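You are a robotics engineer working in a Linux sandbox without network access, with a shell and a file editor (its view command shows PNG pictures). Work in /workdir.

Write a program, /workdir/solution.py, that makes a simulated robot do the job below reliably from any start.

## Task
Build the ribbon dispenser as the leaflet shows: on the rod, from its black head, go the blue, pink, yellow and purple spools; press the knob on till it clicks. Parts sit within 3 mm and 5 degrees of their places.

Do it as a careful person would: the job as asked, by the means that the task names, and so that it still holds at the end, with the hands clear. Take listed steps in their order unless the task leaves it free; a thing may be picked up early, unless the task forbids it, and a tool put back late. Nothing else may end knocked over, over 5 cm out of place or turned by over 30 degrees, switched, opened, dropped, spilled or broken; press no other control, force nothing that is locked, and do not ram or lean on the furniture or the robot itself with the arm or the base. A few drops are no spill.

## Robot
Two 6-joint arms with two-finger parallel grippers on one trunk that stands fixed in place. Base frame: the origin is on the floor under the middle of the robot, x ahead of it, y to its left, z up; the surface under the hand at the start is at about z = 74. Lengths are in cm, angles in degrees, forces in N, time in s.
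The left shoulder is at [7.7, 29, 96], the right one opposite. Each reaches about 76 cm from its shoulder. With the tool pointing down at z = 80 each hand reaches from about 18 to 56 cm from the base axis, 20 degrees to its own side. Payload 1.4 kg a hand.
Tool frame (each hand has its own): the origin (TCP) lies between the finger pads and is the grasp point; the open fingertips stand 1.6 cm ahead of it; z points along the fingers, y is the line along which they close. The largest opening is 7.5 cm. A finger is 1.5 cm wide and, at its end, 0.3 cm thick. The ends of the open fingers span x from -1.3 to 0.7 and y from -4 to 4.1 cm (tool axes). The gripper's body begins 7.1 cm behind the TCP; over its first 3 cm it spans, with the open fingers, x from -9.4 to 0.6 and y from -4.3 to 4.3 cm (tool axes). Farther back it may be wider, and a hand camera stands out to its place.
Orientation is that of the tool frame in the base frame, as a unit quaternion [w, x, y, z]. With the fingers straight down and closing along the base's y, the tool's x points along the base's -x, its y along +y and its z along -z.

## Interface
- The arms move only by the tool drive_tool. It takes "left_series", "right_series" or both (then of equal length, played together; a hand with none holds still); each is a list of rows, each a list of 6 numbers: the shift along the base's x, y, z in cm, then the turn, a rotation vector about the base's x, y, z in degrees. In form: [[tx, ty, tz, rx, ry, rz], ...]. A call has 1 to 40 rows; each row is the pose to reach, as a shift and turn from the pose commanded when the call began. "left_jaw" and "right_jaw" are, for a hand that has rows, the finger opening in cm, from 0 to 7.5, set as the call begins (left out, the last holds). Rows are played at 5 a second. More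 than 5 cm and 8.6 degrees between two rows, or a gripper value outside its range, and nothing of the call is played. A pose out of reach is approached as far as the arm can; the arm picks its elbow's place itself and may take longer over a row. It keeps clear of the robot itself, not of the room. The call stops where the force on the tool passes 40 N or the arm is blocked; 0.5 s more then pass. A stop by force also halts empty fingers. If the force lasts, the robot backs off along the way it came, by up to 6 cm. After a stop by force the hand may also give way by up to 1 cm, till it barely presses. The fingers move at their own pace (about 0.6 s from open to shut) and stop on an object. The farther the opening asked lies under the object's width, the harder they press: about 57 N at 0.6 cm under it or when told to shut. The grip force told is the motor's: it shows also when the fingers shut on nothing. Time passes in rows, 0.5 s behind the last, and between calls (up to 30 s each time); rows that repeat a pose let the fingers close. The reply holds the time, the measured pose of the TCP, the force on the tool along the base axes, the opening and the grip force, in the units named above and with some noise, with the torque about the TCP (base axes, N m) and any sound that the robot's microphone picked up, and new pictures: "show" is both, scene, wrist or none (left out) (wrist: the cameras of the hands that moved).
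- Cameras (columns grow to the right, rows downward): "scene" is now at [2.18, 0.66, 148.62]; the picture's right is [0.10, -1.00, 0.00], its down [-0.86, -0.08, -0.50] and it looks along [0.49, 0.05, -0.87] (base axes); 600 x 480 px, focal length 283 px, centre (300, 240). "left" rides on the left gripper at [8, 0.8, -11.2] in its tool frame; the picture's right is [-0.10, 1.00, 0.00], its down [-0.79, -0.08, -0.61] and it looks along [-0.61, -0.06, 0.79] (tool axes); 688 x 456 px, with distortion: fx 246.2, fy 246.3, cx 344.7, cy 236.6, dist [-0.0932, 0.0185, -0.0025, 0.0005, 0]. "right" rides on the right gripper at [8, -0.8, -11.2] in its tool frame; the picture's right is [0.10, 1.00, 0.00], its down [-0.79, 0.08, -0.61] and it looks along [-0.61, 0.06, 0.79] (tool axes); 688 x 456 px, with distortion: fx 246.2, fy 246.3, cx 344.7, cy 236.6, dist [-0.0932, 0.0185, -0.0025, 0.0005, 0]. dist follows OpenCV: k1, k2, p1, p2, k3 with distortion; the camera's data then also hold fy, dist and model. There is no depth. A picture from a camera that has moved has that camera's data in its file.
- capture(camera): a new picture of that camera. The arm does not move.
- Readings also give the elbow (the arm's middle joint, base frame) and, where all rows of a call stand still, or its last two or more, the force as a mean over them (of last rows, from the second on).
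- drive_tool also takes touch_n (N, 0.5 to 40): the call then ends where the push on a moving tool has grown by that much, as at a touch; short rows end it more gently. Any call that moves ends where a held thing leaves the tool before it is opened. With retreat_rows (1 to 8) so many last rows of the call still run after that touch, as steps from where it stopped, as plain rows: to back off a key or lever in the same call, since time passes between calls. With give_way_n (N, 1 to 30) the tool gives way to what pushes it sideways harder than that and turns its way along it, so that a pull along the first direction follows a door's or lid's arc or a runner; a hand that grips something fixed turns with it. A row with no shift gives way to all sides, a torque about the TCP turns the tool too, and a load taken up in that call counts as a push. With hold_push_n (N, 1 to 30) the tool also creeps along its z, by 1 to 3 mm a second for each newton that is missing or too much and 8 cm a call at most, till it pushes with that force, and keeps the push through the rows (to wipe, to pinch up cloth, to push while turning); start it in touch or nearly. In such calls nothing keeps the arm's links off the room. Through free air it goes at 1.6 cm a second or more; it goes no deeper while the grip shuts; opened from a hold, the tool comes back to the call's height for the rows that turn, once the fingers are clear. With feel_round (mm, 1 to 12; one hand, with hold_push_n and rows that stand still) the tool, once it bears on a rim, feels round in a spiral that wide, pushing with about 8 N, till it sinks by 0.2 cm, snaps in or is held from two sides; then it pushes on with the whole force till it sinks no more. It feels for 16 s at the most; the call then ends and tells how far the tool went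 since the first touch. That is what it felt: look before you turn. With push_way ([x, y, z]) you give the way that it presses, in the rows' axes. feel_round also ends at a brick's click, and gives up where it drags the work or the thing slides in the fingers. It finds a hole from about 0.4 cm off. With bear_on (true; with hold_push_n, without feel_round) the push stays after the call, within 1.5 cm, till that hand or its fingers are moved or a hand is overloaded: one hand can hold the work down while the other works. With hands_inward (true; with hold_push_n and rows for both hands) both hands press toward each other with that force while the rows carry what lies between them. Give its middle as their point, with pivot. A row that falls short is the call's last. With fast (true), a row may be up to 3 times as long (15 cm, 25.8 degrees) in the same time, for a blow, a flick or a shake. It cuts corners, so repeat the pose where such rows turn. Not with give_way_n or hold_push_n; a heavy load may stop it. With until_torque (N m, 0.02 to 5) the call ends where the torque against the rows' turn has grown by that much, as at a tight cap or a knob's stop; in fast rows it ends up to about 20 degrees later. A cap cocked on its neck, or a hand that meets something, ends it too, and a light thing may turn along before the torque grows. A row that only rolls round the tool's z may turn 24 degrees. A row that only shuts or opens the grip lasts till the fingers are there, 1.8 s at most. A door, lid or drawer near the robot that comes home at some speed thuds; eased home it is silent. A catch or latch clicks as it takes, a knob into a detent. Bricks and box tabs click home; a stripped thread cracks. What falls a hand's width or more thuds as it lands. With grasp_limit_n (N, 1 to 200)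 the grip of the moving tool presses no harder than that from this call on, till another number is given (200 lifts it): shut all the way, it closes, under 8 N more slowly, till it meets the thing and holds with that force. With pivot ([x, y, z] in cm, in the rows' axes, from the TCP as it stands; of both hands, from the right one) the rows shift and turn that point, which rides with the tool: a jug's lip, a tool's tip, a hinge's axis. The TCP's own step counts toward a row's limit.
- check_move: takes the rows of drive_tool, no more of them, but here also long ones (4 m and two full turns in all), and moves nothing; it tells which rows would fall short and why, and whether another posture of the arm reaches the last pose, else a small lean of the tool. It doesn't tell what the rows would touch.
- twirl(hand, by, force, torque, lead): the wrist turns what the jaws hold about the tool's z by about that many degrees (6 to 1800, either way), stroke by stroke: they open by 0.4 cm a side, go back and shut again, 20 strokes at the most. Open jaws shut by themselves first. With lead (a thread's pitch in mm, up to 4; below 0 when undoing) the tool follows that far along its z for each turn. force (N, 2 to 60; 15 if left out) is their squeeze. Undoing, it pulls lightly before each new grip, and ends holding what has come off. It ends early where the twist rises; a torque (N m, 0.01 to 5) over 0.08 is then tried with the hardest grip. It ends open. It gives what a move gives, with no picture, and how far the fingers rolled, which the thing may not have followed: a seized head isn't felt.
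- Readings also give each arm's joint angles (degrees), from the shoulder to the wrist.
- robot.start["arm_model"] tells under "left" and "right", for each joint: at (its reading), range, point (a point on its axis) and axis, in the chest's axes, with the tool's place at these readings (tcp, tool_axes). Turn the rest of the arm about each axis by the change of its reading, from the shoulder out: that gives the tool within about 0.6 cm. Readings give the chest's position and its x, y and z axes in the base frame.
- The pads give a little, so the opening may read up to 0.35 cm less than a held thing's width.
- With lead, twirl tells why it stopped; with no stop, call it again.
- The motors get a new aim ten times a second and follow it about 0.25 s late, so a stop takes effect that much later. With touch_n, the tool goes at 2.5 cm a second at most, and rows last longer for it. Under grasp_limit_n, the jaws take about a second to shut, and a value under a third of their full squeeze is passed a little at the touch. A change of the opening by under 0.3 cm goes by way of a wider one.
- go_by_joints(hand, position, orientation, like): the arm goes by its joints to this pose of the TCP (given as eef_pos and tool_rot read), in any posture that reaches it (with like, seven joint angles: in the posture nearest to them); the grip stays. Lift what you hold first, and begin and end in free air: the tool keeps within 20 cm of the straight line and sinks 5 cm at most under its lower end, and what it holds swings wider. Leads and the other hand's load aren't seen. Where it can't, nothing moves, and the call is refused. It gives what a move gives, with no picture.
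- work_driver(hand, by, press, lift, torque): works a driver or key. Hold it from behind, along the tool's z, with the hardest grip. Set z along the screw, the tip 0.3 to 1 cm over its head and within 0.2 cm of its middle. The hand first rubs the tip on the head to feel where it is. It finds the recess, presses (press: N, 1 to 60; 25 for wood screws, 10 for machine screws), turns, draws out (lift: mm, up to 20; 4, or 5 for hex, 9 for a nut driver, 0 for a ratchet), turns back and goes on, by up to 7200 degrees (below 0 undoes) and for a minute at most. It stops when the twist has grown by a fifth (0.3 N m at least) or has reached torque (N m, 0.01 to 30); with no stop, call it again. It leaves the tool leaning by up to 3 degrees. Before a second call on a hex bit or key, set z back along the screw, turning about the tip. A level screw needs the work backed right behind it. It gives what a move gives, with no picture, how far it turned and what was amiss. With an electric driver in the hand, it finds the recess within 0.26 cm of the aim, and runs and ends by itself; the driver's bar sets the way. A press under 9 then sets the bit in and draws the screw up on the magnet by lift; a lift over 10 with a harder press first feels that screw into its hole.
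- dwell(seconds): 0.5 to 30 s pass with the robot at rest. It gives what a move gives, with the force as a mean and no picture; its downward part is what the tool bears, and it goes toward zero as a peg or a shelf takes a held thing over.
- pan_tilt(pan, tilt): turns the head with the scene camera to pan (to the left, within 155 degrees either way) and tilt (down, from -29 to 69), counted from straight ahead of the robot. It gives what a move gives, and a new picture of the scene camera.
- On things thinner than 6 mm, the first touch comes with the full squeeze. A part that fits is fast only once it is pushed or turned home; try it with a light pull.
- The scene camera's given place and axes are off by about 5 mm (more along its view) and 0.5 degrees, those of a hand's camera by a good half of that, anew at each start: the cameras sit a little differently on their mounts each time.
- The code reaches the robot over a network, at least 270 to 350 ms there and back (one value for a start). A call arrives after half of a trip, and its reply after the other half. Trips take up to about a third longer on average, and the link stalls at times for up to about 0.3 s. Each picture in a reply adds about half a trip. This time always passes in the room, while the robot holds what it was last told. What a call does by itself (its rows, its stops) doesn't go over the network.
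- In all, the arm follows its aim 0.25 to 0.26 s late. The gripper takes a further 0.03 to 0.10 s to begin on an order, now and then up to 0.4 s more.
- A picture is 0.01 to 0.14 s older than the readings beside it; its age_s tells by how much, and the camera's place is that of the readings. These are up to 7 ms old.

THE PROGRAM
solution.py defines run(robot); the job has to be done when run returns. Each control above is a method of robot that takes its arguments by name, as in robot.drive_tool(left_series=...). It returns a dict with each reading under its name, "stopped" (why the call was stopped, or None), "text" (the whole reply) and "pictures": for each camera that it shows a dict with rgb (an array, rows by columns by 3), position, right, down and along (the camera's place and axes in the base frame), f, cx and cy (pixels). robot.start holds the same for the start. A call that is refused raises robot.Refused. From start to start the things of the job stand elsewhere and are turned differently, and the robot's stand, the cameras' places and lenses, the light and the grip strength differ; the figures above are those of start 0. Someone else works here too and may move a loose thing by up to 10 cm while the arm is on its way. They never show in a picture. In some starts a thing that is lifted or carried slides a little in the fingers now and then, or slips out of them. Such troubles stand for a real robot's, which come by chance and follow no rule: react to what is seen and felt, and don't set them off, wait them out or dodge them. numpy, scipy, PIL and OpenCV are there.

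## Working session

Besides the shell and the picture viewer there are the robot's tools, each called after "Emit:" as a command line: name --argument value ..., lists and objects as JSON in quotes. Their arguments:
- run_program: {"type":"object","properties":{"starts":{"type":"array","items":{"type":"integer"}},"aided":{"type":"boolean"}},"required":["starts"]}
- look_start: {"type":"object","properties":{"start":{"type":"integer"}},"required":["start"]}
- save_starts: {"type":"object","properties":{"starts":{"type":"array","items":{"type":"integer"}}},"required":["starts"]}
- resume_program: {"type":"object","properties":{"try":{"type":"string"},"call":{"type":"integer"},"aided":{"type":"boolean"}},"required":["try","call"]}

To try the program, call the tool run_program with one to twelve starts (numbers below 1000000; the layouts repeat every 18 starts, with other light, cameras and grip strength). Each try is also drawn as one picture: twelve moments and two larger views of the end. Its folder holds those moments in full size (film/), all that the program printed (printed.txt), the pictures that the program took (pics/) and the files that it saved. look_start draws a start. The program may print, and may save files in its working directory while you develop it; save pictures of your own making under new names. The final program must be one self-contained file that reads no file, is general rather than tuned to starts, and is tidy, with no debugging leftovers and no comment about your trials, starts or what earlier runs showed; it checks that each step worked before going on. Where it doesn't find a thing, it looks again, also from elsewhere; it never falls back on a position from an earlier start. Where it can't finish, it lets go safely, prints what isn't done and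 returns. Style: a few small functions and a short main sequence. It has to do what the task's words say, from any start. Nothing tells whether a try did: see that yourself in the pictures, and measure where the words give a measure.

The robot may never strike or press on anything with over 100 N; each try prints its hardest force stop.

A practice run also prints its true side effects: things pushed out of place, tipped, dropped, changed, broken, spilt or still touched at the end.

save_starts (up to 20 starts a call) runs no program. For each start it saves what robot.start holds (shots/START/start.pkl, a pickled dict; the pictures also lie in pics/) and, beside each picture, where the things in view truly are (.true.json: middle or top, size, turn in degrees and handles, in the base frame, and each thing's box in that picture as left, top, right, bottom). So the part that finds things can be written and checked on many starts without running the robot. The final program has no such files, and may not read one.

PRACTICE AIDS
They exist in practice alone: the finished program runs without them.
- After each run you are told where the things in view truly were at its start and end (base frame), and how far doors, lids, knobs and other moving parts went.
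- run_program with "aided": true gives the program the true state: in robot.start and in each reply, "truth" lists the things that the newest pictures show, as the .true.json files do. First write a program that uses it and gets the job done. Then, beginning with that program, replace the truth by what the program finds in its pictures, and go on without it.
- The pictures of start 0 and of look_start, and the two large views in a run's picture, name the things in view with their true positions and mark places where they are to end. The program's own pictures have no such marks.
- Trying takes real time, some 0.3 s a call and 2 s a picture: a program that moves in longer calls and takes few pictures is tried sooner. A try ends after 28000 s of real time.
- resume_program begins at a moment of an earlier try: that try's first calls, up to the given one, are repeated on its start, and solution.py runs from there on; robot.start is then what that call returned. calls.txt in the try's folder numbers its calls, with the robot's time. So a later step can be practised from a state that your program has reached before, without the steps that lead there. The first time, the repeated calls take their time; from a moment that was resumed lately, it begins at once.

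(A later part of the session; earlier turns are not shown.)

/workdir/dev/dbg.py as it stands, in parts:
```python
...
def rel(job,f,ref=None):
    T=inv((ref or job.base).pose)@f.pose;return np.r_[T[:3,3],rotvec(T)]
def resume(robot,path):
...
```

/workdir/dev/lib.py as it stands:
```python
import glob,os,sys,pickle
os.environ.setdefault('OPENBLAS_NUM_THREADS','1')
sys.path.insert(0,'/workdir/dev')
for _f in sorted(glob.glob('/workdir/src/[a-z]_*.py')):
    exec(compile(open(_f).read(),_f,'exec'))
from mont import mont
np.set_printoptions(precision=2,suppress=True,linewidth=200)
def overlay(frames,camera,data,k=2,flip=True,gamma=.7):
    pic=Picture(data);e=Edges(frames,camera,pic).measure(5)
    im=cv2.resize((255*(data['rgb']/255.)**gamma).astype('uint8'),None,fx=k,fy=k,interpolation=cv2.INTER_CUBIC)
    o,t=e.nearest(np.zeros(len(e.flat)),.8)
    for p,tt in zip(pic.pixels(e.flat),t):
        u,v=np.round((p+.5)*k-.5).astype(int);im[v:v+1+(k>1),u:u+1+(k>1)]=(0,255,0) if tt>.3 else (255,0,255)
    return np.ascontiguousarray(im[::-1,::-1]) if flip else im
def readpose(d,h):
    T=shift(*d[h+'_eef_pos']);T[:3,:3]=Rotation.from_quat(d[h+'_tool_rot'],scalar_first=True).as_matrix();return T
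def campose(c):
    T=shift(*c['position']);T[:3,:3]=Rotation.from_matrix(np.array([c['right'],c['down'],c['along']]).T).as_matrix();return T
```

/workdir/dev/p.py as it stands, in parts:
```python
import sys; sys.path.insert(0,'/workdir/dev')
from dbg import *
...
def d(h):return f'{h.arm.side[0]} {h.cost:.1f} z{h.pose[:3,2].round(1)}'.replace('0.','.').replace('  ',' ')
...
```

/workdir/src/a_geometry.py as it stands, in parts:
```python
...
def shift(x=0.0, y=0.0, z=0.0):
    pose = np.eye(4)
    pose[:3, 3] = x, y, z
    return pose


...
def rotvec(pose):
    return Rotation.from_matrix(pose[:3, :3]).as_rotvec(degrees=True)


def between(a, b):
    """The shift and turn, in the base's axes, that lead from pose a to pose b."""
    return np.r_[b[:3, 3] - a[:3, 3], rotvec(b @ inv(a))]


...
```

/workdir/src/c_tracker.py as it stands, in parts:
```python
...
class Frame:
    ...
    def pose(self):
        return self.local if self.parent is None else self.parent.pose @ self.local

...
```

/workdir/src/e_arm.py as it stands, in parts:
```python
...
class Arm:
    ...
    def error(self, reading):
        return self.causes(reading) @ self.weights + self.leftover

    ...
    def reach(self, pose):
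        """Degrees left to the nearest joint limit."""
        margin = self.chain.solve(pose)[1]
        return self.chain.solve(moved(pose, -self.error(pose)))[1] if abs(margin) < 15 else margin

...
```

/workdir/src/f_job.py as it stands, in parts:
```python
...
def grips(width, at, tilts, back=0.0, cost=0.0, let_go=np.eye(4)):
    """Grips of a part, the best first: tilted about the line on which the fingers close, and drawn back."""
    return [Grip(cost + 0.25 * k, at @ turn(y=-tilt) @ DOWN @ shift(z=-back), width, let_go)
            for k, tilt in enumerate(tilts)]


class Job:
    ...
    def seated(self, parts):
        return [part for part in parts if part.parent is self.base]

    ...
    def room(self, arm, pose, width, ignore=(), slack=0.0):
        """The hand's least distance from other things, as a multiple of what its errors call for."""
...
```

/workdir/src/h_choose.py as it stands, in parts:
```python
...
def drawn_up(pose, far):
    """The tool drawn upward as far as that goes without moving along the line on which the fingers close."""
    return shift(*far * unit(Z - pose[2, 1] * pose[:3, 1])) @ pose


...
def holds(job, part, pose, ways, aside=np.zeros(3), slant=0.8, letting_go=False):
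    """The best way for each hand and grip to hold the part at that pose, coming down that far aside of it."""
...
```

```bash
cd /workdir && dev/lg 034_start1 185 230 | cut -c1-200 | tail -40
```

```text
 [118] r grip 2 t452 lag [.06 -.06 .03 .1 .06 .14] w5.11 [0 0 0]
 [120] r drive 53 t466 lag [-.01 -.12 0 -.4 .18 -.45] w5.11 [0 0 -1]
 [121] look r [.14 -.11 .04 -.87 .04 -.12] boar 110/.65 base 46/.89 blue 143/.82
 [122] r drive 13 t471 lag [.07 .1 .15 .15 -.13 -.02] w5.11 [0 -1 0]
 [123] look r [0 .08 .03 0 -.01 .09] boar 103/.64 base 50/.83 blue 144/.80
 miss blue s [-.07 -.17 -.18 -.2 0 -.23]
 [124] r drive 20 t476 lag [.07 -.01 .08 -.11 .03 -.03] w5.11 [-2 -2 -1]
 [125] look r [.08 -.01 0 .01 -.09 .01] boar 75/.58 base 36/.55 blue 113/.74
 miss blue s [-.14 .03 -.08 -.04 0 -.17]
 miss blue s [-.14 .03 -.08 -.04 0 -.17]
 [126] r drive 10 t480 lag [.01 -.04 -.04 -.11 .18 .03] w5.11 [3 0 0]
 [127] r grip 2 t481 lag [.02 -.06 -.05 -.19 .11 -.07] w6.41 [0 0 0]
 [128] r drive 10 t484 lag [.03 .01 -.34 .15 -.05 .33] w6.41 [1 -1 0]
 [129] look r [-.04 -.1 -.04 -.14 -.09 -.13] boar 112/.64 base 27/.84 base 27/.84 blue 158/.80
 miss blue s [-.02 .11 -.05 .06 0 .03]
STEP 3 set_spool True call 129 t484 cpu115 peg-5.98 peg6.41 bl1.44 | False-6.1 bl1.4 base.0
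set_spool pink spool
regrip pink spool 
pick pink spool 
 [130] r drive 26 t502 lag [-.08 -.14 -.08 -.33 .2 .03] w6.82 [0 0 1]
 [131] look r [-.06 .16 -.04 .29 .08 .46] boar 94/.67 base 94/.72 pink 172/.75
 [132] r drive 17 t508 lag [-.07 -.06 -.12 -.02 .02 .05] w6.82 [-1 1 0]
 [133] look r [.05 -.02 0 -.01 -.11 -.04] boar 48/.59 base 16/.42 pink 53/.64
 [134] r drive 10 t511 lag [-.04 .01 -.03 -.09 .12 .07] w6.82 [-1 0 -1]
 [135] r grip 2 t513 lag [0 -.04 0 -.09 -.07 -.03] w5.09 [0 0 0]
 [137] r drive 44 t524 lag [-.08 -.03 .09 .29 -.38 .12] w5.09 [-1 0 0]
 [138] look r [-.15 .1 -.05 .2 -.46 -.1] boar 105/.62 base 149/.61 pink 75/.51
 [139] r drive 13 t529 lag [-.11 -.05 -.05 -.06 -.1 -.06] w5.09 [0 0 0]
 [140] look r [.04 -.1 -.09 .08 .11 -.03] boar 109/.59 base 131/.61 pink 73/.54
 miss pink s [.08 .15 .11 0 .02 .07]
 [141] r drive 10 t532 lag [.1 -.02 .14 -.08 -.1 -.09] w5.09 [0 1 0]
 [142] r grip 2 t534 lag [.1 -.03 .14 -.08 -.1 -.09] w6.38 [0 0 1]
 [143] r drive 16 t538 lag [.13 .09 .1 .51 -.03 .28] w6.38 [-2 0 -1]
 [144] look r [.13 -.09 .08 -.09 .06 -.19] boar 62/.63 base 68/.53 pink 148/.76
 [145] r drive 10 t542 lag [.1 .02 .03 .07 -.05 -.04] w6.38 [0 0 0]
 [146] r grip 2 t543 lag [0 .08 .03 -.04 .08 .13] w5.06 [0 0 1]
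 [148] r drive 54 t558 lag [-.11 -.13 .02 -.36 .23 -.28] w5.06 [2 1 0]
 [149] look r [.01 -.09 .09 -.52 .28 -.03] boar 111/.67 base 70/.63 pink 143/.78
 [150] r drive 14 t562 lag [.15 .01 .13 -.13 -.29 -.05] w5.06 [-1 -1 -1]
 [151] look r [-.01 .05 .06 .09 .01 .11] boar 110/.66 base 71/.62 pink 143/.74
```

```bash
cd /workdir && dev/lg 034_start1 262 | cut -c1-200 | tail -40; cat > dev/t1.py <<'E'
import sys; sys.path.insert(0,'/workdir/dev')
from p import *
job=resume(None,'runs/034_start1/step5.pkl')
print(job.base.place, rotvec(job.base.pose), job.board.place)
for f in job.parts:print(f.name,f.parent.name,rel(job,f,job.board))
part=job.spools[3]
home=shift(y=0.05)@part.home
st=holds(job,part,part.pose,itertools.product(job.arms,part.grips))
en=holds(job,part,job.base.pose@home,itertools.product(job.arms,part.grips),0.55*Y)
for k,h in st.items():print('st',part.grips.index(k[1]),d(h),h.arm.reach(h.pose))
for k,h in en.items():print('en',part.grips.index(k[1]),d(h),h.arm.reach(h.pose))
print(job.right.error(job.right.reading.pose))
E
python3 dev/t1.py
```

```text
 [178] r drive 53 t657 lag [.03 -.07 .13 -.31 -.02 -.31] w5.06 [-2 0 -1]
 [179] look r [.01 -.15 .13 -.47 -.09 -.38] boar 111/.67 base 71/.64 yell 141/.80
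 [180] r drive 14 t662 lag [0 .02 .14 .04 -.06 .03] w5.06 [2 1 1]
 [181] look r [-.02 .08 -.08 .1 .04 .2] boar 109/.67 base 75/.61 yell 141/.75
 miss yellow [.03 -.12 -.07 -.25 0 -.15]
 [182] r drive 20 t667 lag [.01 -.04 .01 -.06 .19 -.09] w5.06 [1 0 0]
 [183] look r [.07 .03 0 -.05 -.01 -.05] boar 82/.62 base 75/.67 yell 23/.90
 miss yellow [-.07 .01 0 .24 0 .17]
 miss yellow [-.07 .01 0 .24 0 .17]
 [184] r drive 10 t671 lag [.14 .1 .03 -.08 -.36 .03] w5.06 [0 0 0]
 [185] r grip 2 t672 lag [.13 .05 .02 -.09 -.18 -.02] w6.36 [-1 0 0]
 [186] r drive 10 t675 lag [-.02 -.08 -.27 .09 -.13 .23] w6.36 [-2 -1 -1]
 [187] look r [.07 -.14 .05 -.05 -.06 -.18] boar 119/.64 base 72/.61 base 72/.61 yell 68/.56
 miss yellow [-.03 .05 -.06 .71 0 .37]
STEP 5 set_spool True call 187 t675 cpu150 peg-6.01 peg6.30 bl4.22 pi1.55 ye-1.45 | False-6.1 bl4.2 pi1.4 ye-1.4 base.0
set_spool purple spool
set_spool: there is no way to grip the purple spool
recover 
 [188] l grip 2 t707 lag [.03 .02 .05 .05 -.24 -.11] w4.20 [0 0 0]
 [189] l drive 2 t709 lag [-.01 -.06 .02 .09 -.14 -.06] w4.20 [0 0 0]
 [190] r grip 2 t710 lag [.09 -.04 .08 .09 -.29 .2] w7.37 [-1 0 0]
 [191] r drive 2 t711 lag [.02 -.09 -.01 -.06 -.14 .22] w7.37 [-2 -2 0]
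 [192] r drive 39 t720 lag [.11 .05 -.19 .18 .07 .37] w7.37 [1 0 0]
set_spool purple spool
set_spool: there is no way to grip the purple spool
recover 
 [193] l grip 2 t752 lag [0 .06 .03 .08 -.26 .06] w5.21 [0 0 0]
 [194] l drive 2 t753 lag [0 .06 .03 .08 -.26 .06] w5.21 [0 0 0]
 [195] r grip 2 t754 lag [.07 .05 -.19 .19 .07 .25] w7.37 [0 0 0]
 [196] r drive 2 t756 lag [.07 .05 -.19 .19 .07 .25] w7.37 [0 0 0]
set_spool purple spool
set_spool: there is no way to grip the purple spool
recover 
 [197] l grip 2 t787 lag [.01 .06 .04 .08 -.26 .06] w6.22 [0 0 0]
 [198] l drive 2 t788 lag [.01 .06 .04 .08 -.26 .06] w6.22 [0 0 0]
 [199] r grip 2 t790 lag [.07 .04 -.18 .07 .07 .24] w7.37 [0 0 0]
 [200] r drive 2 t791 lag [.07 .04 -.18 .07 .07 .24] w7.37 [0 0 0]
set_spool purple spool
set_spool: there is no way to grip the purple spool
GAVE UP
[54.77 -9.81 74.58] [ 0.05 -0.19 -0.16] [51.29 -9.76 74.6 ]
upright base [ 3.49 -6.14  0.83 -0.38  0.17  1.01]
upright base [ 3.47  6.07  0.85 -0.99  0.06 -0.07]
blue spool base [ 3.48  4.16  5.12 90.14 -0.22  0.08]
pink spool base [ 3.47  1.5   5.11 90.01 -0.16  0.14]
yellow spool base [ 3.46 -1.51  5.1  90.05 -0.21  0.1 ]
purple spool board [ -4.08 -25.03   1.31  -0.07  -0.28   0.01]
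rod board [-5.79 29.57  1.93 89.39 -0.2  -0.21]
knob board [ -6.09 -10.03   0.77   0.64  -0.16   0.01]
handle board [-6.1   2.03  0.49  0.16 -0.98 -0.04]
st 0 r .6 z[ .7 -.2 -.7] 39.12574433079948
st 1 r .9 z[ .7 -.2 -.7] 35.53562132073637
st 2 r 1.1 z[ .6 -.2 -.8] 43.04083685786736
st 3 r 1.3 z[ .8 -.2 -.6] 32.316580410239
en 9 l 5.8 z[ .3 -.6 -.7] 3.1849572000159103
[-0.25 -0.04  0.3  -0.82 -1.41 -0.95]
```

```bash
cd /workdir && python3 dev/p.py 1 5 0; cat >> dev/t1.py <<'E'
arm=job.right
pose=job.base.pose@home
ignore=(part,job.right.tool,job.left.tool,*job.seated(job.spools))
for gi,g in enumerate(part.grips[4:],4):
    rows=[]
    for tw in part.twins:
        t=pose@tw@g.tool
        if t[2,2]<-0.3 and abs(t[2,1])<.8:
            m=arm.reach(t)
            if m>-4:
                way=[t,drawn_up(t,2),shift(y=.55)@t,shift(y=.55)@drawn_up(t,5)]
                rows.append((round(m,1),round(arm.reach(way[-1]),1),t[:3,2].round(2),[round(min(job.room(arm,s,w,ignore) for w in (4.9,6.8)),1) for s in way]))
    print(gi)
    for r in rows:
        if min(r[3])>-1:print('  ',*r)
E
python3 dev/t1.py | tail -40 | sed 's/np.float64//g'
```

```text
-- 1
upr 5 r 1.5 z[ .7 . -.7] r 1.3 z[ .7 . -.7] 0s
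upr 4 l 1.0 z[ .6 . -.8] l 1.4 z[ .6 . -.8] 0s
blu r .7 z[ .7 -.1 -.7] r0.8 r0.3 r1.3 [  4. -24.] True 11s
pin r .9 z[ .6 -.5 -.7] r0.7 r0.1 r1.6 [ -4. -15.] True 12s
yel r .7 z[ .7 .1 -.7] r0.5 r1.1 r2.1 [  4. -12.] True 11s
pur r .9 z[ .6 .5 -.7] r0.8 r0.8 r4.8 [ -4. -24.] True 8s
rod 3 l .5 z[-. -.7 -.7] l 1.8 z[ .1 -.7 -.7] 2s
kno 0 r 1.8 z[-.1 .5 -.9] r 1.1 z[-.  .9 -.5] 3s
han 4 r 2.3 z[ .  .7 -.7] r 1.5 z[ .  .7 -.7] 1s
-- 5
upr 4 l 1.0 z[ .6 . -.8] l 1.1 z[ .6 . -.8] 0s
upr 1 l .3 z[ .3 . -.9] l .6 z[ .3 . -.9] 0s
blu r .7 z[ .7 .2 -.7] r1.4 r0.3 r2.7 [  4. -30.] True 32s
pin r .7 z[ .3 .6 -.7] r0.9 r0.1 r3.4 [ -7. -15.] True 30s
yel r .9 z[ .7 .3 -.7] r1.2 r0.3 r3.6 [  0. -15.] True 44s
pur r .7 z[ .6 -.3 -.7] r0.2 r0.8 r5.7 [ -4. -21.] True 19s
rod 1 l .7 z[-. -.3 -1. ] l 1.5 z[-. -.3 -1. ] 1s
kno 0 r 1.8 z[-.1 .5 -.9] r .9 z[-.  .9 -.5] 3s
han 4 l 2.3 z[-. -.7 -.7] l 1.9 z[-. -.7 -.7] 1s
-- 0
upr 1 l .3 z[ .3 . -.9] l 1.3 z[ .3 . -.9] 1s
upr 0 l .0 z[ .2 . -1. ] l .1 z[ .2 . -1. ] 1s
blu r 1.3 z[ .8 .2 -.6] r1.0 r0.0 r1.3 [  4. -21.] True 15s
pin r .9 z[ .6 -.5 -.7] r0.7 r0.0 r1.6 [ -4. -15.] True 20s
yel r .7 z[ .6 -.3 -.7] r0.5 r1.0 r2.1 [  4. -15.] True 19s
pur r .7 z[ .4 -.6 -.7] r0.0 r0.8 r4.7 [ -3. -24.] True 12s
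rod 0 l .7 z[-. -.5 -.9] l 1.3 z[-. -.5 -.9] 2s
kno 0 r 1.8 z[-.2 .4 -.9] r .9 z[-.  .9 -.5] 4s
han 0 l 1.1 z[-. -.3 -1. ] l .8 z[-. -.3 -1. ] 1s
[54.77 -9.81 74.58] [ 0.05 -0.19 -0.16] [51.29 -9.76 74.6 ]
upright base [ 3.49 -6.14  0.83 -0.38  0.17  1.01]
upright base [ 3.47  6.07  0.85 -0.99  0.06 -0.07]
blue spool base [ 3.48  4.16  5.12 90.14 -0.22  0.08]
pink spool base [ 3.47  1.5   5.11 90.01 -0.16  0.14]
yellow spool base [ 3.46 -1.51  5.1  90.05 -0.21  0.1 ]
purple spool board [ -4.08 -25.03   1.31  -0.07  -0.28   0.01]
rod board [-5.79 29.57  1.93 89.39 -0.2  -0.21]
knob board [ -6.09 -10.03   0.77   0.64  -0.16   0.01]
handle board [-6.1   2.03  0.49  0.16 -0.98 -0.04]
st 0 r .6 z[ .7 -.2 -.7] 39.12574433079948
st 1 r .9 z[ .7 -.2 -.7] 35.53562132073637
st 2 r 1.1 z[ .6 -.2 -.8] 43.04083685786736
st 3 r 1.3 z[ .8 -.2 -.6] 32.316580410239
en 9 l 5.8 z[ .3 -.6 -.7] 3.1849572000159103
[-0.25 -0.04  0.3  -0.82 -1.41 -0.95]
4
   -2.1 -7.5 [ 0.   -0.31 -0.95] [(-0.4), (-0.5), (-0.4), 4.0]
   5.3 1.8 [ 0.    0.31 -0.95] [(-0.5), (-0.5), (-0.5), (3.0)]
5
   7.5 4.1 [ 0.    0.42 -0.91] [(-0.5), (-0.6), (-0.5), (2.9)]
6
   2.1 -4.7 [ 0.   -0.17 -0.98] [(-0.4), (-0.5), (-0.4), (3.8)]
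   2.4 -1.1 [ 0.    0.17 -0.98] [(-0.5), (-0.5), (-0.4), (2.9)]
7
   5.1 1.7 [ 0.   -0.03 -1.  ] [(-0.4), (-0.5), (-0.4), (3.3)]
   47.6 50.1 [ 0.71  0.03 -0.7 ] [(-0.7), (0.8), (-0.7), (1.7)]
   44.9 49.9 [ 0.61  0.03 -0.79] [(-0.1), (0.8), (-0.1), (1.7)]
   36.8 39.9 [ 0.5   0.03 -0.86] [(0.2), (0.7), (0.5), (1.6)]
   28.2 29.5 [ 0.39  0.03 -0.92] [(0.2), (0.6), (0.9), (1.6)]
   19.3 18.8 [ 0.26  0.03 -0.96] [(0.1), (0.5), (1.1), (1.4)]
   8.2 6.3 [ 0.13  0.04 -0.99] [(0.0), (0.5), (1.4), (2.0)]
   -0.8 -4.2 [ 0.    0.04 -1.  ] [(-0.1), (0.4), (1.3), (2.5)]
8
   -3.1 -8.9 [ 0.11 -0.53 -0.84] [(-0.7), (1.1), (0.9), 4.0]
   -3.0 -4.6 [ 0.22 -0.53 -0.82] [(-0.4), (1.2), (1.3), 4.0]
   9.3 6.2 [ 0.    0.53 -0.85] [(-0.5), (-0.6), (-0.5), (2.8)]
9
   10.6 7.7 [ 0.    0.62 -0.79] [(-0.5), (-0.6), (-0.5), (2.5)]
```

```bash
cd /workdir && grep -l "left the tool" runs/*/log.txt; for r in $(grep -l "left the tool" runs/*/log.txt); do echo "== $r"; grep -B3 -A2 "left the tool" $r | cut -c1-230 | tr -s ' '; done | head -90
```

```text
runs/034_start2/log.txt
runs/034_start3/log.txt
== runs/034_start2/log.txt
 [16] l drive 17 t104 lag [0. 0.05 0.06 0.06 0. 0.02] w6.57 [-1. -0. 1.]
 [17] look l [-0.01 -0.06 -0. 0.01 0.03 -0.05] boar 109/0.59 base 0/0.00 upri 107/0.64
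 [18] l grip 2 t107 lag [-0.05 -0.02 -0.02 -0.17 -0.18 0.01] w4.90 [1. 0. 1.]
 [19] drive_tool ['stopped in row 12 (left hand): the held thing left the tool; the commanded pose is now the measured one']
 [19] l drive 40 t111 lag [-0. 28.5 9.44 -0.74 0.82 0.72] w0.00 [2. 0. 0.]
set_upright: the upright slipped out of the fingers
--
 [125] look r [-0.04 -0.16 -0.01 0.02 -0.03 -0.1 ] boar 50/0.41 base 0/0.00 blue 137/0.59
 [126] r drive 10 t440 lag [ 0.01 -0.07 0.05 -0.19 -0.22 -0.14] w6.79 [-1. -0. 0.]
 [127] r grip 2 t441 lag [ 0.01 -0.03 0.03 -0.03 -0.13 0.07] w5.05 [ 0. -0. 0.]
 [128] drive_tool ['stopped in row 16 (right hand): the held thing left the tool; the commanded pose is now the measured one']
 [128] r drive 36 t446 lag [ 0.49 -1.45 1.86 -49.5 -27.6 41.99] w0.00 [ 3. -0. -0.]
set_spool: the blue spool slipped out of the fingers
--
 [195] look r [ 0.08 -0.23 -0.05 -0.06 0.14 -0.06] boar 75/0.50 base 128/0.73 yell 145/0.55
 [196] r drive 10 t692 lag [-0.11 -0.04 -0.06 -0.11 0.19 -0.1 ] w6.76 [0. 0. 0.]
 [197] r grip 2 t694 lag [-0.05 -0.04 -0.04 -0.07 0.12 -0.06] w5.08 [-0. -0. -0.]
 [198] drive_tool ['stopped in row 20 (right hand): the held thing left the tool; the commanded pose is now the measured one']
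 [198] r drive 37 t699 lag [ -0.29 -0.34 -0.8 -25.49 -28.42 36.58] w0.00 [ 2. 0. -1.]
set_spool: the yellow spool slipped out of the fingers
--
 [238] look r [-0. -0.1 -0.06 0.06 -0.01 -0.15] boar 139/0.56 base 120/0.39 purp 133/0.49
 [239] r drive 10 t844 lag [-0.07 0.05 0. 0.08 -0.06 0.17] w6.75 [-0. 0. 0.]
 [240] r grip 2 t846 lag [-0.04 0.02 0. -0.02 -0.05 -0.04] w5.05 [ 0. -0. -0.]
 [241] drive_tool ['stopped in row 31 (right hand): the held thing left the tool; the commanded pose is now the measured one']
 [241] r drive 37 t853 lag [-0.17 -0.04 1.33 -1.28 -3.5 3.71] w0.00 [ 2. -0. -0.]
set_spool: the purple spool slipped out of the fingers
== runs/034_start3/log.txt
 [15] l drive 17 t98 lag [ 0.1 0.03 0.07 0.02 -0.11 0.12] w2.59 [-1. -1. 0.]
 [16] look l [-0.03 -0.1 -0.03 -0.1 0.12 -0.27] boar 211/0.70 base 223/0.83 upri 71/0.51
 [17] l grip 2 t100 lag [-0.06 -0. -0.04 0. 0.09 0.02] w0.90 [ 0. -0. 0.]
 [18] drive_tool ['heard: thud', 'stopped in row 18 (left hand): the held thing left the tool; the commanded pose is now the measured one']
 [18] l drive 36 t105 lag [ 3. 19.1 8.76 -0.61 1.93 -0.24] w0.00 [ 3. -0. 0.]
set_upright: the upright slipped out of the fingers
```

```bash
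cd /workdir && cat dev/zoom.py dev/mont.py; ls runs/034_start3; sed -n 15,30p runs/034_start3/calls.txt | cut -c1-200
```

```text
import sys; sys.path.insert(0,'/workdir/dev')
from dbg import *
# zoom.py RUN half_px n:frameindex:x,y,z ...   (frame: b=base r=rod k=knob h=handle)
job=resume(None,'/workdir/runs/014_start0/step6.pkl');ims=[];H=int(sys.argv[2]);k=max(1,240//H)
for a in sys.argv[3:]:
    n,f,p=a.split(':');job,arm,pic,u,truth=load_look(sys.argv[1],int(n),job)
    fr={'b':job.base,'r':job.rod,'k':job.knob,'h':job.handle,'B':job.board,'t':arm.tool}[f]
    P=Picture(pic);s=apply(inv(arm.camera.pose)@fr.pose,np.array(eval(p),float));c=P.pixels(s[:2]/s[2]).round().astype(int)
    c=np.clip(c,H,np.array(pic['rgb'].shape[1::-1])-H)
    im=pic['rgb'][c[1]-H:c[1]+H,c[0]-H:c[0]+H];im=cv2.resize((255*(im/255.)**.55).astype('uint8'),None,fx=k,fy=k,interpolation=cv2.INTER_CUBIC)
    e=Edges(job.scene.frames,arm.camera,P).measure(5);o,t=e.nearest(np.zeros(len(e.flat)),.8)
    for q,tt in zip(P.pixels(e.flat),t):
        u,v=np.round((q-c+H+.5)*k-.5).astype(int)
        if u>0 and v>0:im[v:v+2,u:u+2]=(0,255,0) if tt>.3 else (255,0,255)
    ims.append(im[::-1,::-1,::-1])
while len(ims)%3 and len(ims)>3:ims.append(ims[0]*0)
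cv2.imwrite('/workdir/v.png',np.vstack([np.hstack(ims[i:i+3]) for i in range(0,len(ims),3)]))
import sys
from PIL import Image, ImageDraw
def mont(files,out='/workdir/v.png',cols=3,scale=1,flip=False):
    ims=[Image.open(f).convert('RGB') if isinstance(f,str) else Image.fromarray(f) for f in files]
    w=int(max(i.width for i in ims)*scale);h=int(max(i.height for i in ims)*scale)
    cols=min(cols,len(ims))
    W=Image.new('RGB',(w*cols,h*((len(ims)+cols-1)//cols)))
    for k,i in enumerate(ims):
        if flip:i=i.rotate(180)
        i=i.resize((int(i.width*scale),int(i.height*scale)),Image.LANCZOS)
        if isinstance(files[k],str): ImageDraw.Draw(i).text((3,3),files[k].split('/')[-1],fill=(255,255,0))
        W.paste(i,((k%cols)*w,(k//cols)*h))
    W.save(out)
if __name__=='__main__':
    mont(sys.argv[3:],cols=int(sys.argv[1]),scale=float(sys.argv[2]))
calls.txt
film
film.png
l0004.pkl
l0006.pkl
l0009.pkl
l0011.pkl
l0014.pkl
l0016.pkl
l0026.pkl
l0029.pkl
l0031.pkl
l0039.pkl
l0042.pkl
l0044.pkl
l0051.pkl
l0059.pkl
l0062.pkl
l0064.pkl
log.txt
o0004_left.jpg
o0006_left.jpg
o0009_right.jpg
o0011_right.jpg
o0014_left.jpg
o0016_left.jpg
o0026_right.jpg
o0029_left.jpg
o0031_left.jpg
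o0039_right.jpg
o0042_left.jpg
o0044_left.jpg
o0051_left.jpg
o0059_right.jpg
o0062_left.jpg
o0064_left.jpg
pics
printed.txt
s0002.pkl
s0024.pkl
s0037.pkl
s0057.pkl
solution.py
step0.pkl
tr18.pkl
tr31.pkl
tr44.pkl
tr51.pkl
tr64.pkl
15 97.9 s drive_tool
16 98.2 s capture
17 100.1 s drive_tool
18 105.3 s drive_tool
19 106.6 s drive_tool
20 108.9 s drive_tool
21 116.8 s drive_tool
22 118.3 s drive_tool
23 119.6 s drive_tool
24 121.0 s pan_tilt
25 130.9 s drive_tool
26 131.3 s capture
27 141.2 s drive_tool
28 148.1 s drive_tool
29 148.4 s capture
30 158.4 s drive_tool
```

```bash
cd /workdir && python3 dev/mont.py 2 0.55 runs/034_start3/o0026_right.jpg runs/034_start3/o0029_left.jpg runs/034_start3/o0031_left.jpg runs/034_start3/o0051_left.jpg; dev/lg 034_start3 58 110 | cut -c1-150 | grep -v drive
```

```text
 [16] look l [-.03 -.1 -.03 -.1 .12 -.27] boar 211/.70 base 223/.83 upri 71/.51
 [17] l grip 2 t100 lag [-.06 0 -.04 0 .09 .02] w.90 [0 0 0]
set_upright: the upright slipped out of the fingers
recover 
 [19] l grip 2 t107 lag [-.03 .01 -.04 .18 0 -.18] w1.01 [2 -1 0]
 [22] r grip 2 t118 lag [-.02 -.08 -.14 -.62 0 -.25] w1.51 [0 0 0]
set_upright upright
find upright
spot camera upright
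 False .05 [-46.76 -.87 -1074.6 0 0 .22]
watch right 
 [26] look r [-.04 -.01 -.07 .02 -.15 .06] boar 280/.65 base 338/.77
spot camera upright
 False .08 [-46.77 -.85 -1074.6 0 0 .21]
watch left 
 [29] look l [.08 .18 -.04 -.08 -.06 .27] boar 298/.67 base 338/.78
spot camera upright
 True .14 [3.41 22.37 .2 -.07 -.07 .77]
pick upright 
spot camera upright
 False .05 [3.39 19.97 -.14 -7.73 -1.28 -5.39]
 FOLLOW upright 103 .14 .14 [0 0 0 0 0 0]
 [31] look l [-.08 -.16 .05 .01 .02 -.19] boar 207/.68 base 255/.85 upri 103/.14
set_upright: the upright is no longer where it was
recover 
 [32] l grip 2 t163 lag [-.03 -.11 .11 -.27 -.06 -.17] w3.60 [-1 0 0]
 [35] r grip 2 t172 lag [.04 -.1 -.1 -.44 -.04 -.63] w1.62 [1 0 0]
set_upright upright
find upright
spot camera upright
 False .05 [-46.77 -.86 -1074.6 0 0 .22]
watch right 
 [39] look r [0 -.02 .01 -.05 .01 .01] boar 279/.63 base 340/.77
spot camera upright
 False .08 [-46.77 -.85 -1074.6 0 0 .21]
watch left 
 [42] look l [.06 .17 -.05 -.17 0 .08] boar 298/.69 base 339/.81
spot camera upright
```

View /workdir/v.png

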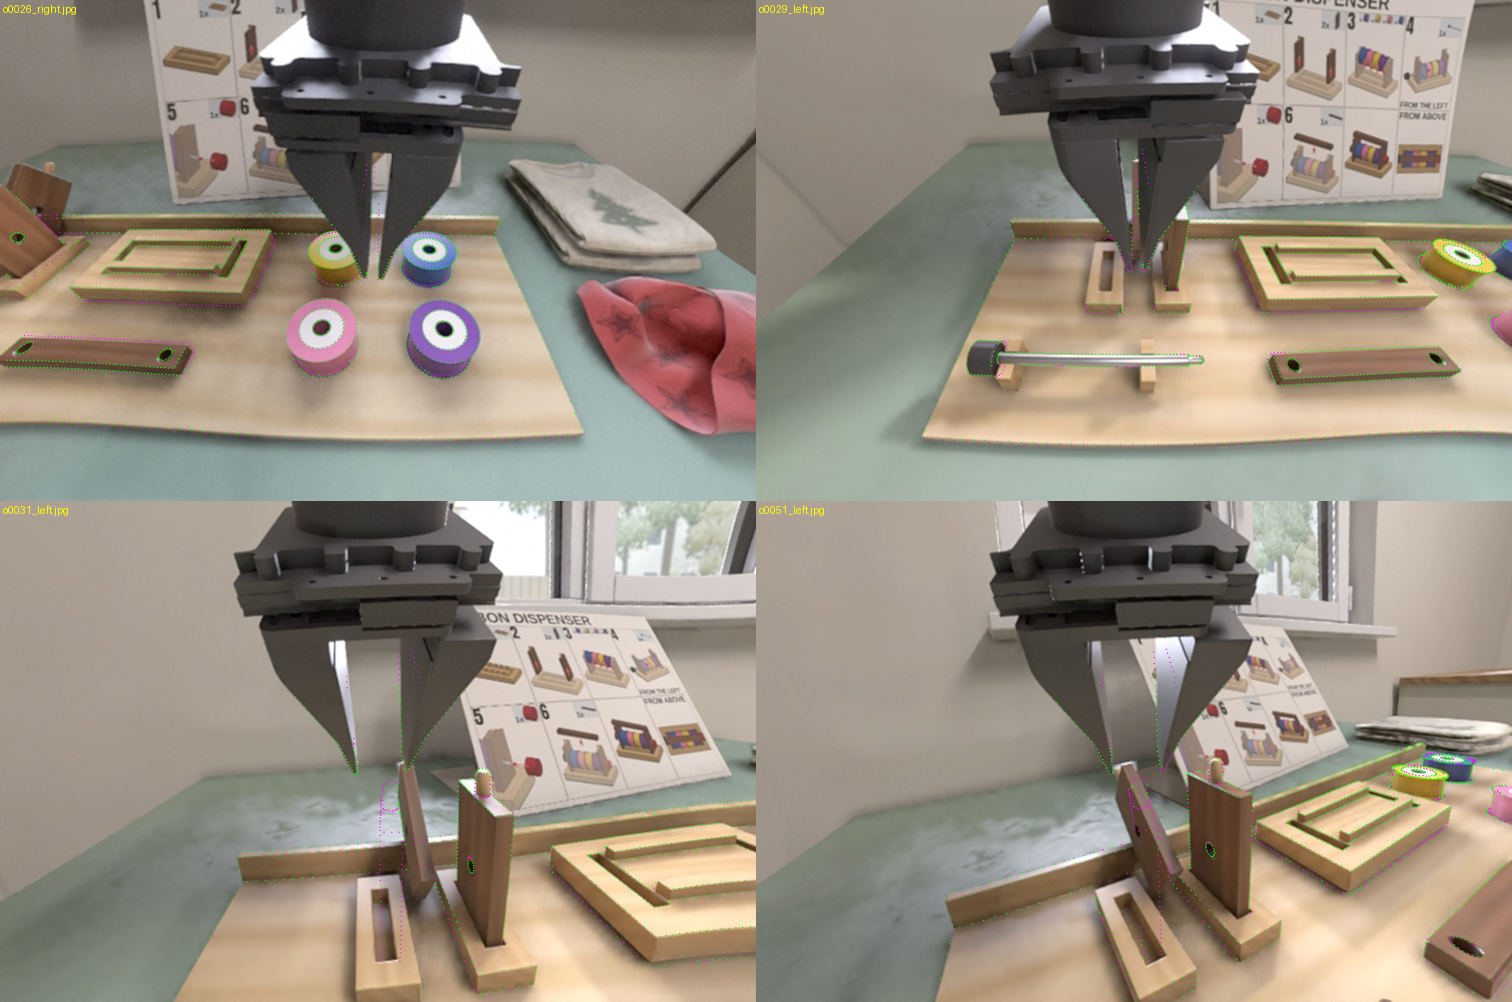

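```bash
cd /workdir && dev/lg 034_start2 | cut -c1-170 | tail -22; ls runs/034_start2/o03[5-9]*; python3 dev/mont.py 2 0.55 $(ls runs/034_start2/o03[5-9]* | tail -2)
```

```text
 [350] r drive 29 t1178 lag [.02 .03 .02 .32 -.17 .34] w3.99 [0 0 0]
 [351] look r [-.02 .04 -.28 .64 -.11 .03] boar 125/.67 base 180/.45 knob 24/.59
 [352] r drive 16 t1183 lag [0 -.05 -.03 .23 .03 -.03] w3.99 [-1 0 2]
 [353] look r [-.02 -.11 -.01 -.02 -.25 -.22] boar 76/.58 base 219/.51 knob 24/.36
 [354] r drive 10 t1186 lag [.06 .05 .04 .05 -.08 -.02] w3.99 [0 0 0]
 [355] r grip 2 t1188 lag [.01 .02 .04 .08 .05 0] w2.25 [0 0 0]
 [357] r drive 47 t1200 lag [-.12 -.12 -.01 -.66 .2 .06] w2.25 [-1 0 0]
 [358] look r [.02 -.11 .1 -.66 .18 .17] boar 75/.51 base 75/.69 knob 19/.75
watch left 
 [360] l drive 56 t1215 lag [-.04 -.05 .25 .39 -.13 -.28] w.52 [0 1 0]
 FOLLOW knob 34 .23 .23 [0 0 0 0 0 0]
 [361] look l [.11 -.15 -.09 -.09 -.06 .15] boar 252/.73 base 180/.50 base 180/.50 knob 34/.23 rod 33/.63
 [362] r drive 11 t1219 lag [0 -.09 -.03 -.12 -.12 .15] w2.25 [0 0 0]
 [363] look r [-.05 .01 -.05 -.06 -.23 -.19] boar 72/.53 base 67/.69 knob 18/.74
 FOLLOW knob 34 .17 .17 [0 0 0 0 0 0]
 [364] look l [.01 -.01 -.01 .09 .05 .13] boar 251/.73 base 179/.49 righ 0/.00 knob 34/.17
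 miss knob [.03 .07 .08 -.94 0 .13]
pick rod 
 [365] l drive 36 t1231 lag [.04 -.02 .26 -.13 .16 .28] w4.02 [0 0 0]
 [366] look l [-.1 -.01 .14 -.03 .19 -.31] boar 95/.64 base 75/.66 rod 42/.11
set_knob: the rod is no longer where it was
GAVE UP
runs/034_start2/o0351_right.jpg
runs/034_start2/o0353_right.jpg
runs/034_start2/o0358_right.jpg
runs/034_start2/o0361_left.jpg
runs/034_start2/o0363_right.jpg
runs/034_start2/o0364_left.jpg
runs/034_start2/o0366_left.jpg
```

View /workdir/v.png

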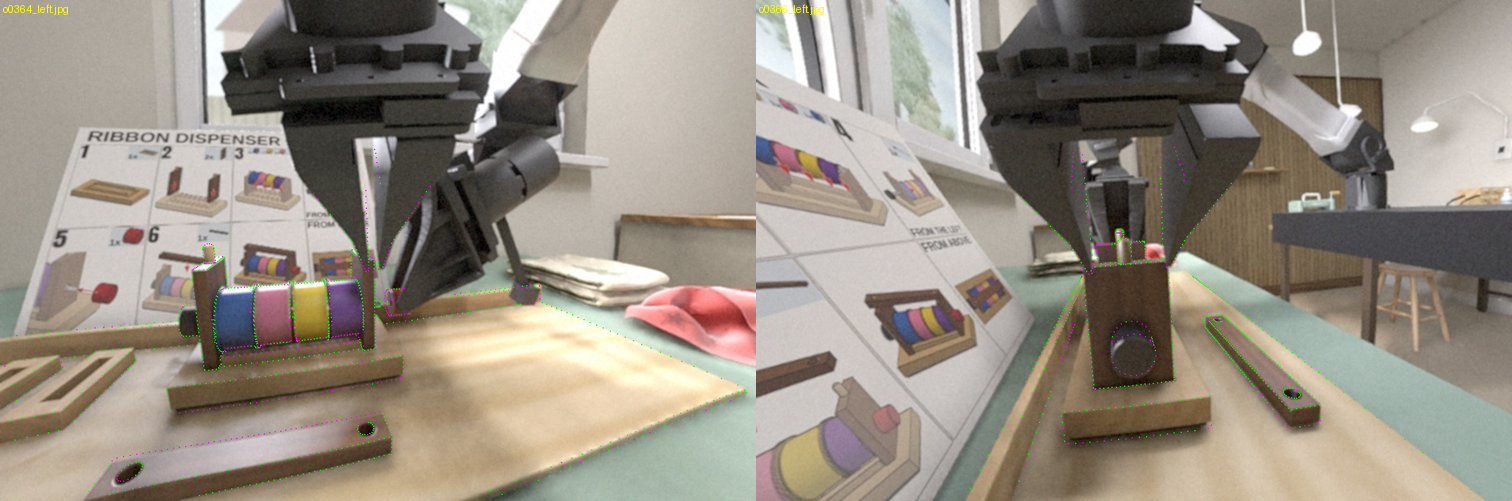

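```bash
cd /workdir && dev/lg 034_start2 | grep -A1 -E "^spot|FOLLOW" | grep -vE "^--|look|drive" | sed -n 36,70p | cut -c1-120; python3 - <<'E'
import sys; sys.path.insert(0,'/workdir/dev')
from dbg import *
for r,n in (('034_start2',19),('034_start2',128),('034_start2',198),('034_start2',241),('034_start3',18)):
    job=resume(None,f'runs/{r}/tr{n}.pkl');a=job.left if n<20 else job.right
    print(n,between(a.hold.pose,a.tool.pose))
E
```

```text
 True .52 [-4.04 -25.11 1.3 -.03 .37 .22]
spot camera knob
 True .43 [-6.01 -10.1 .89 .01 .1 .23]
spot camera upright
 True .78 [3.42 22.55 .2 -.19 -.09 .55]
spot camera upright
 True .64 [3.51 22.52 .2 -.43 .32 .27]
spot camera blue spool
 True .45 [4.65 -24.12 1.3 -.11 -.13 .23]
spot camera blue spool
 True .49 [4.53 -24.05 1.31 -.01 .06 .21]
spot camera yellow spool
 True .33 [4.24 -13.78 1.31 -.1 -.14 .11]
spot camera yellow spool
 True .49 [4.16 -13.78 1.31 -.05 -.05 .12]
spot camera purple spool
 True .54 [-3.83 -17.9 1.31 -.08 -.09 .07]
spot camera purple spool
 True .53 [-3.8 -17.91 1.31 .02 .3 .07]
 FOLLOW knob 34 .23 .23 [0 0 0 0 0 0]
 FOLLOW knob 34 .17 .17 [0 0 0 0 0 0]
19 [-0.1  -0.04 13.33  0.11  0.47  0.01]
128 [ 0.2   0.67  5.66 17.86  7.71 -6.57]
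198 [ -0.28   1.58   3.11  34.94  23.5  -25.97]
241 [  1.08   4.43   5.01  53.24  59.69 -77.83]
18 [ 3.01 -9.43 12.84  0.05  1.11  0.07]
```

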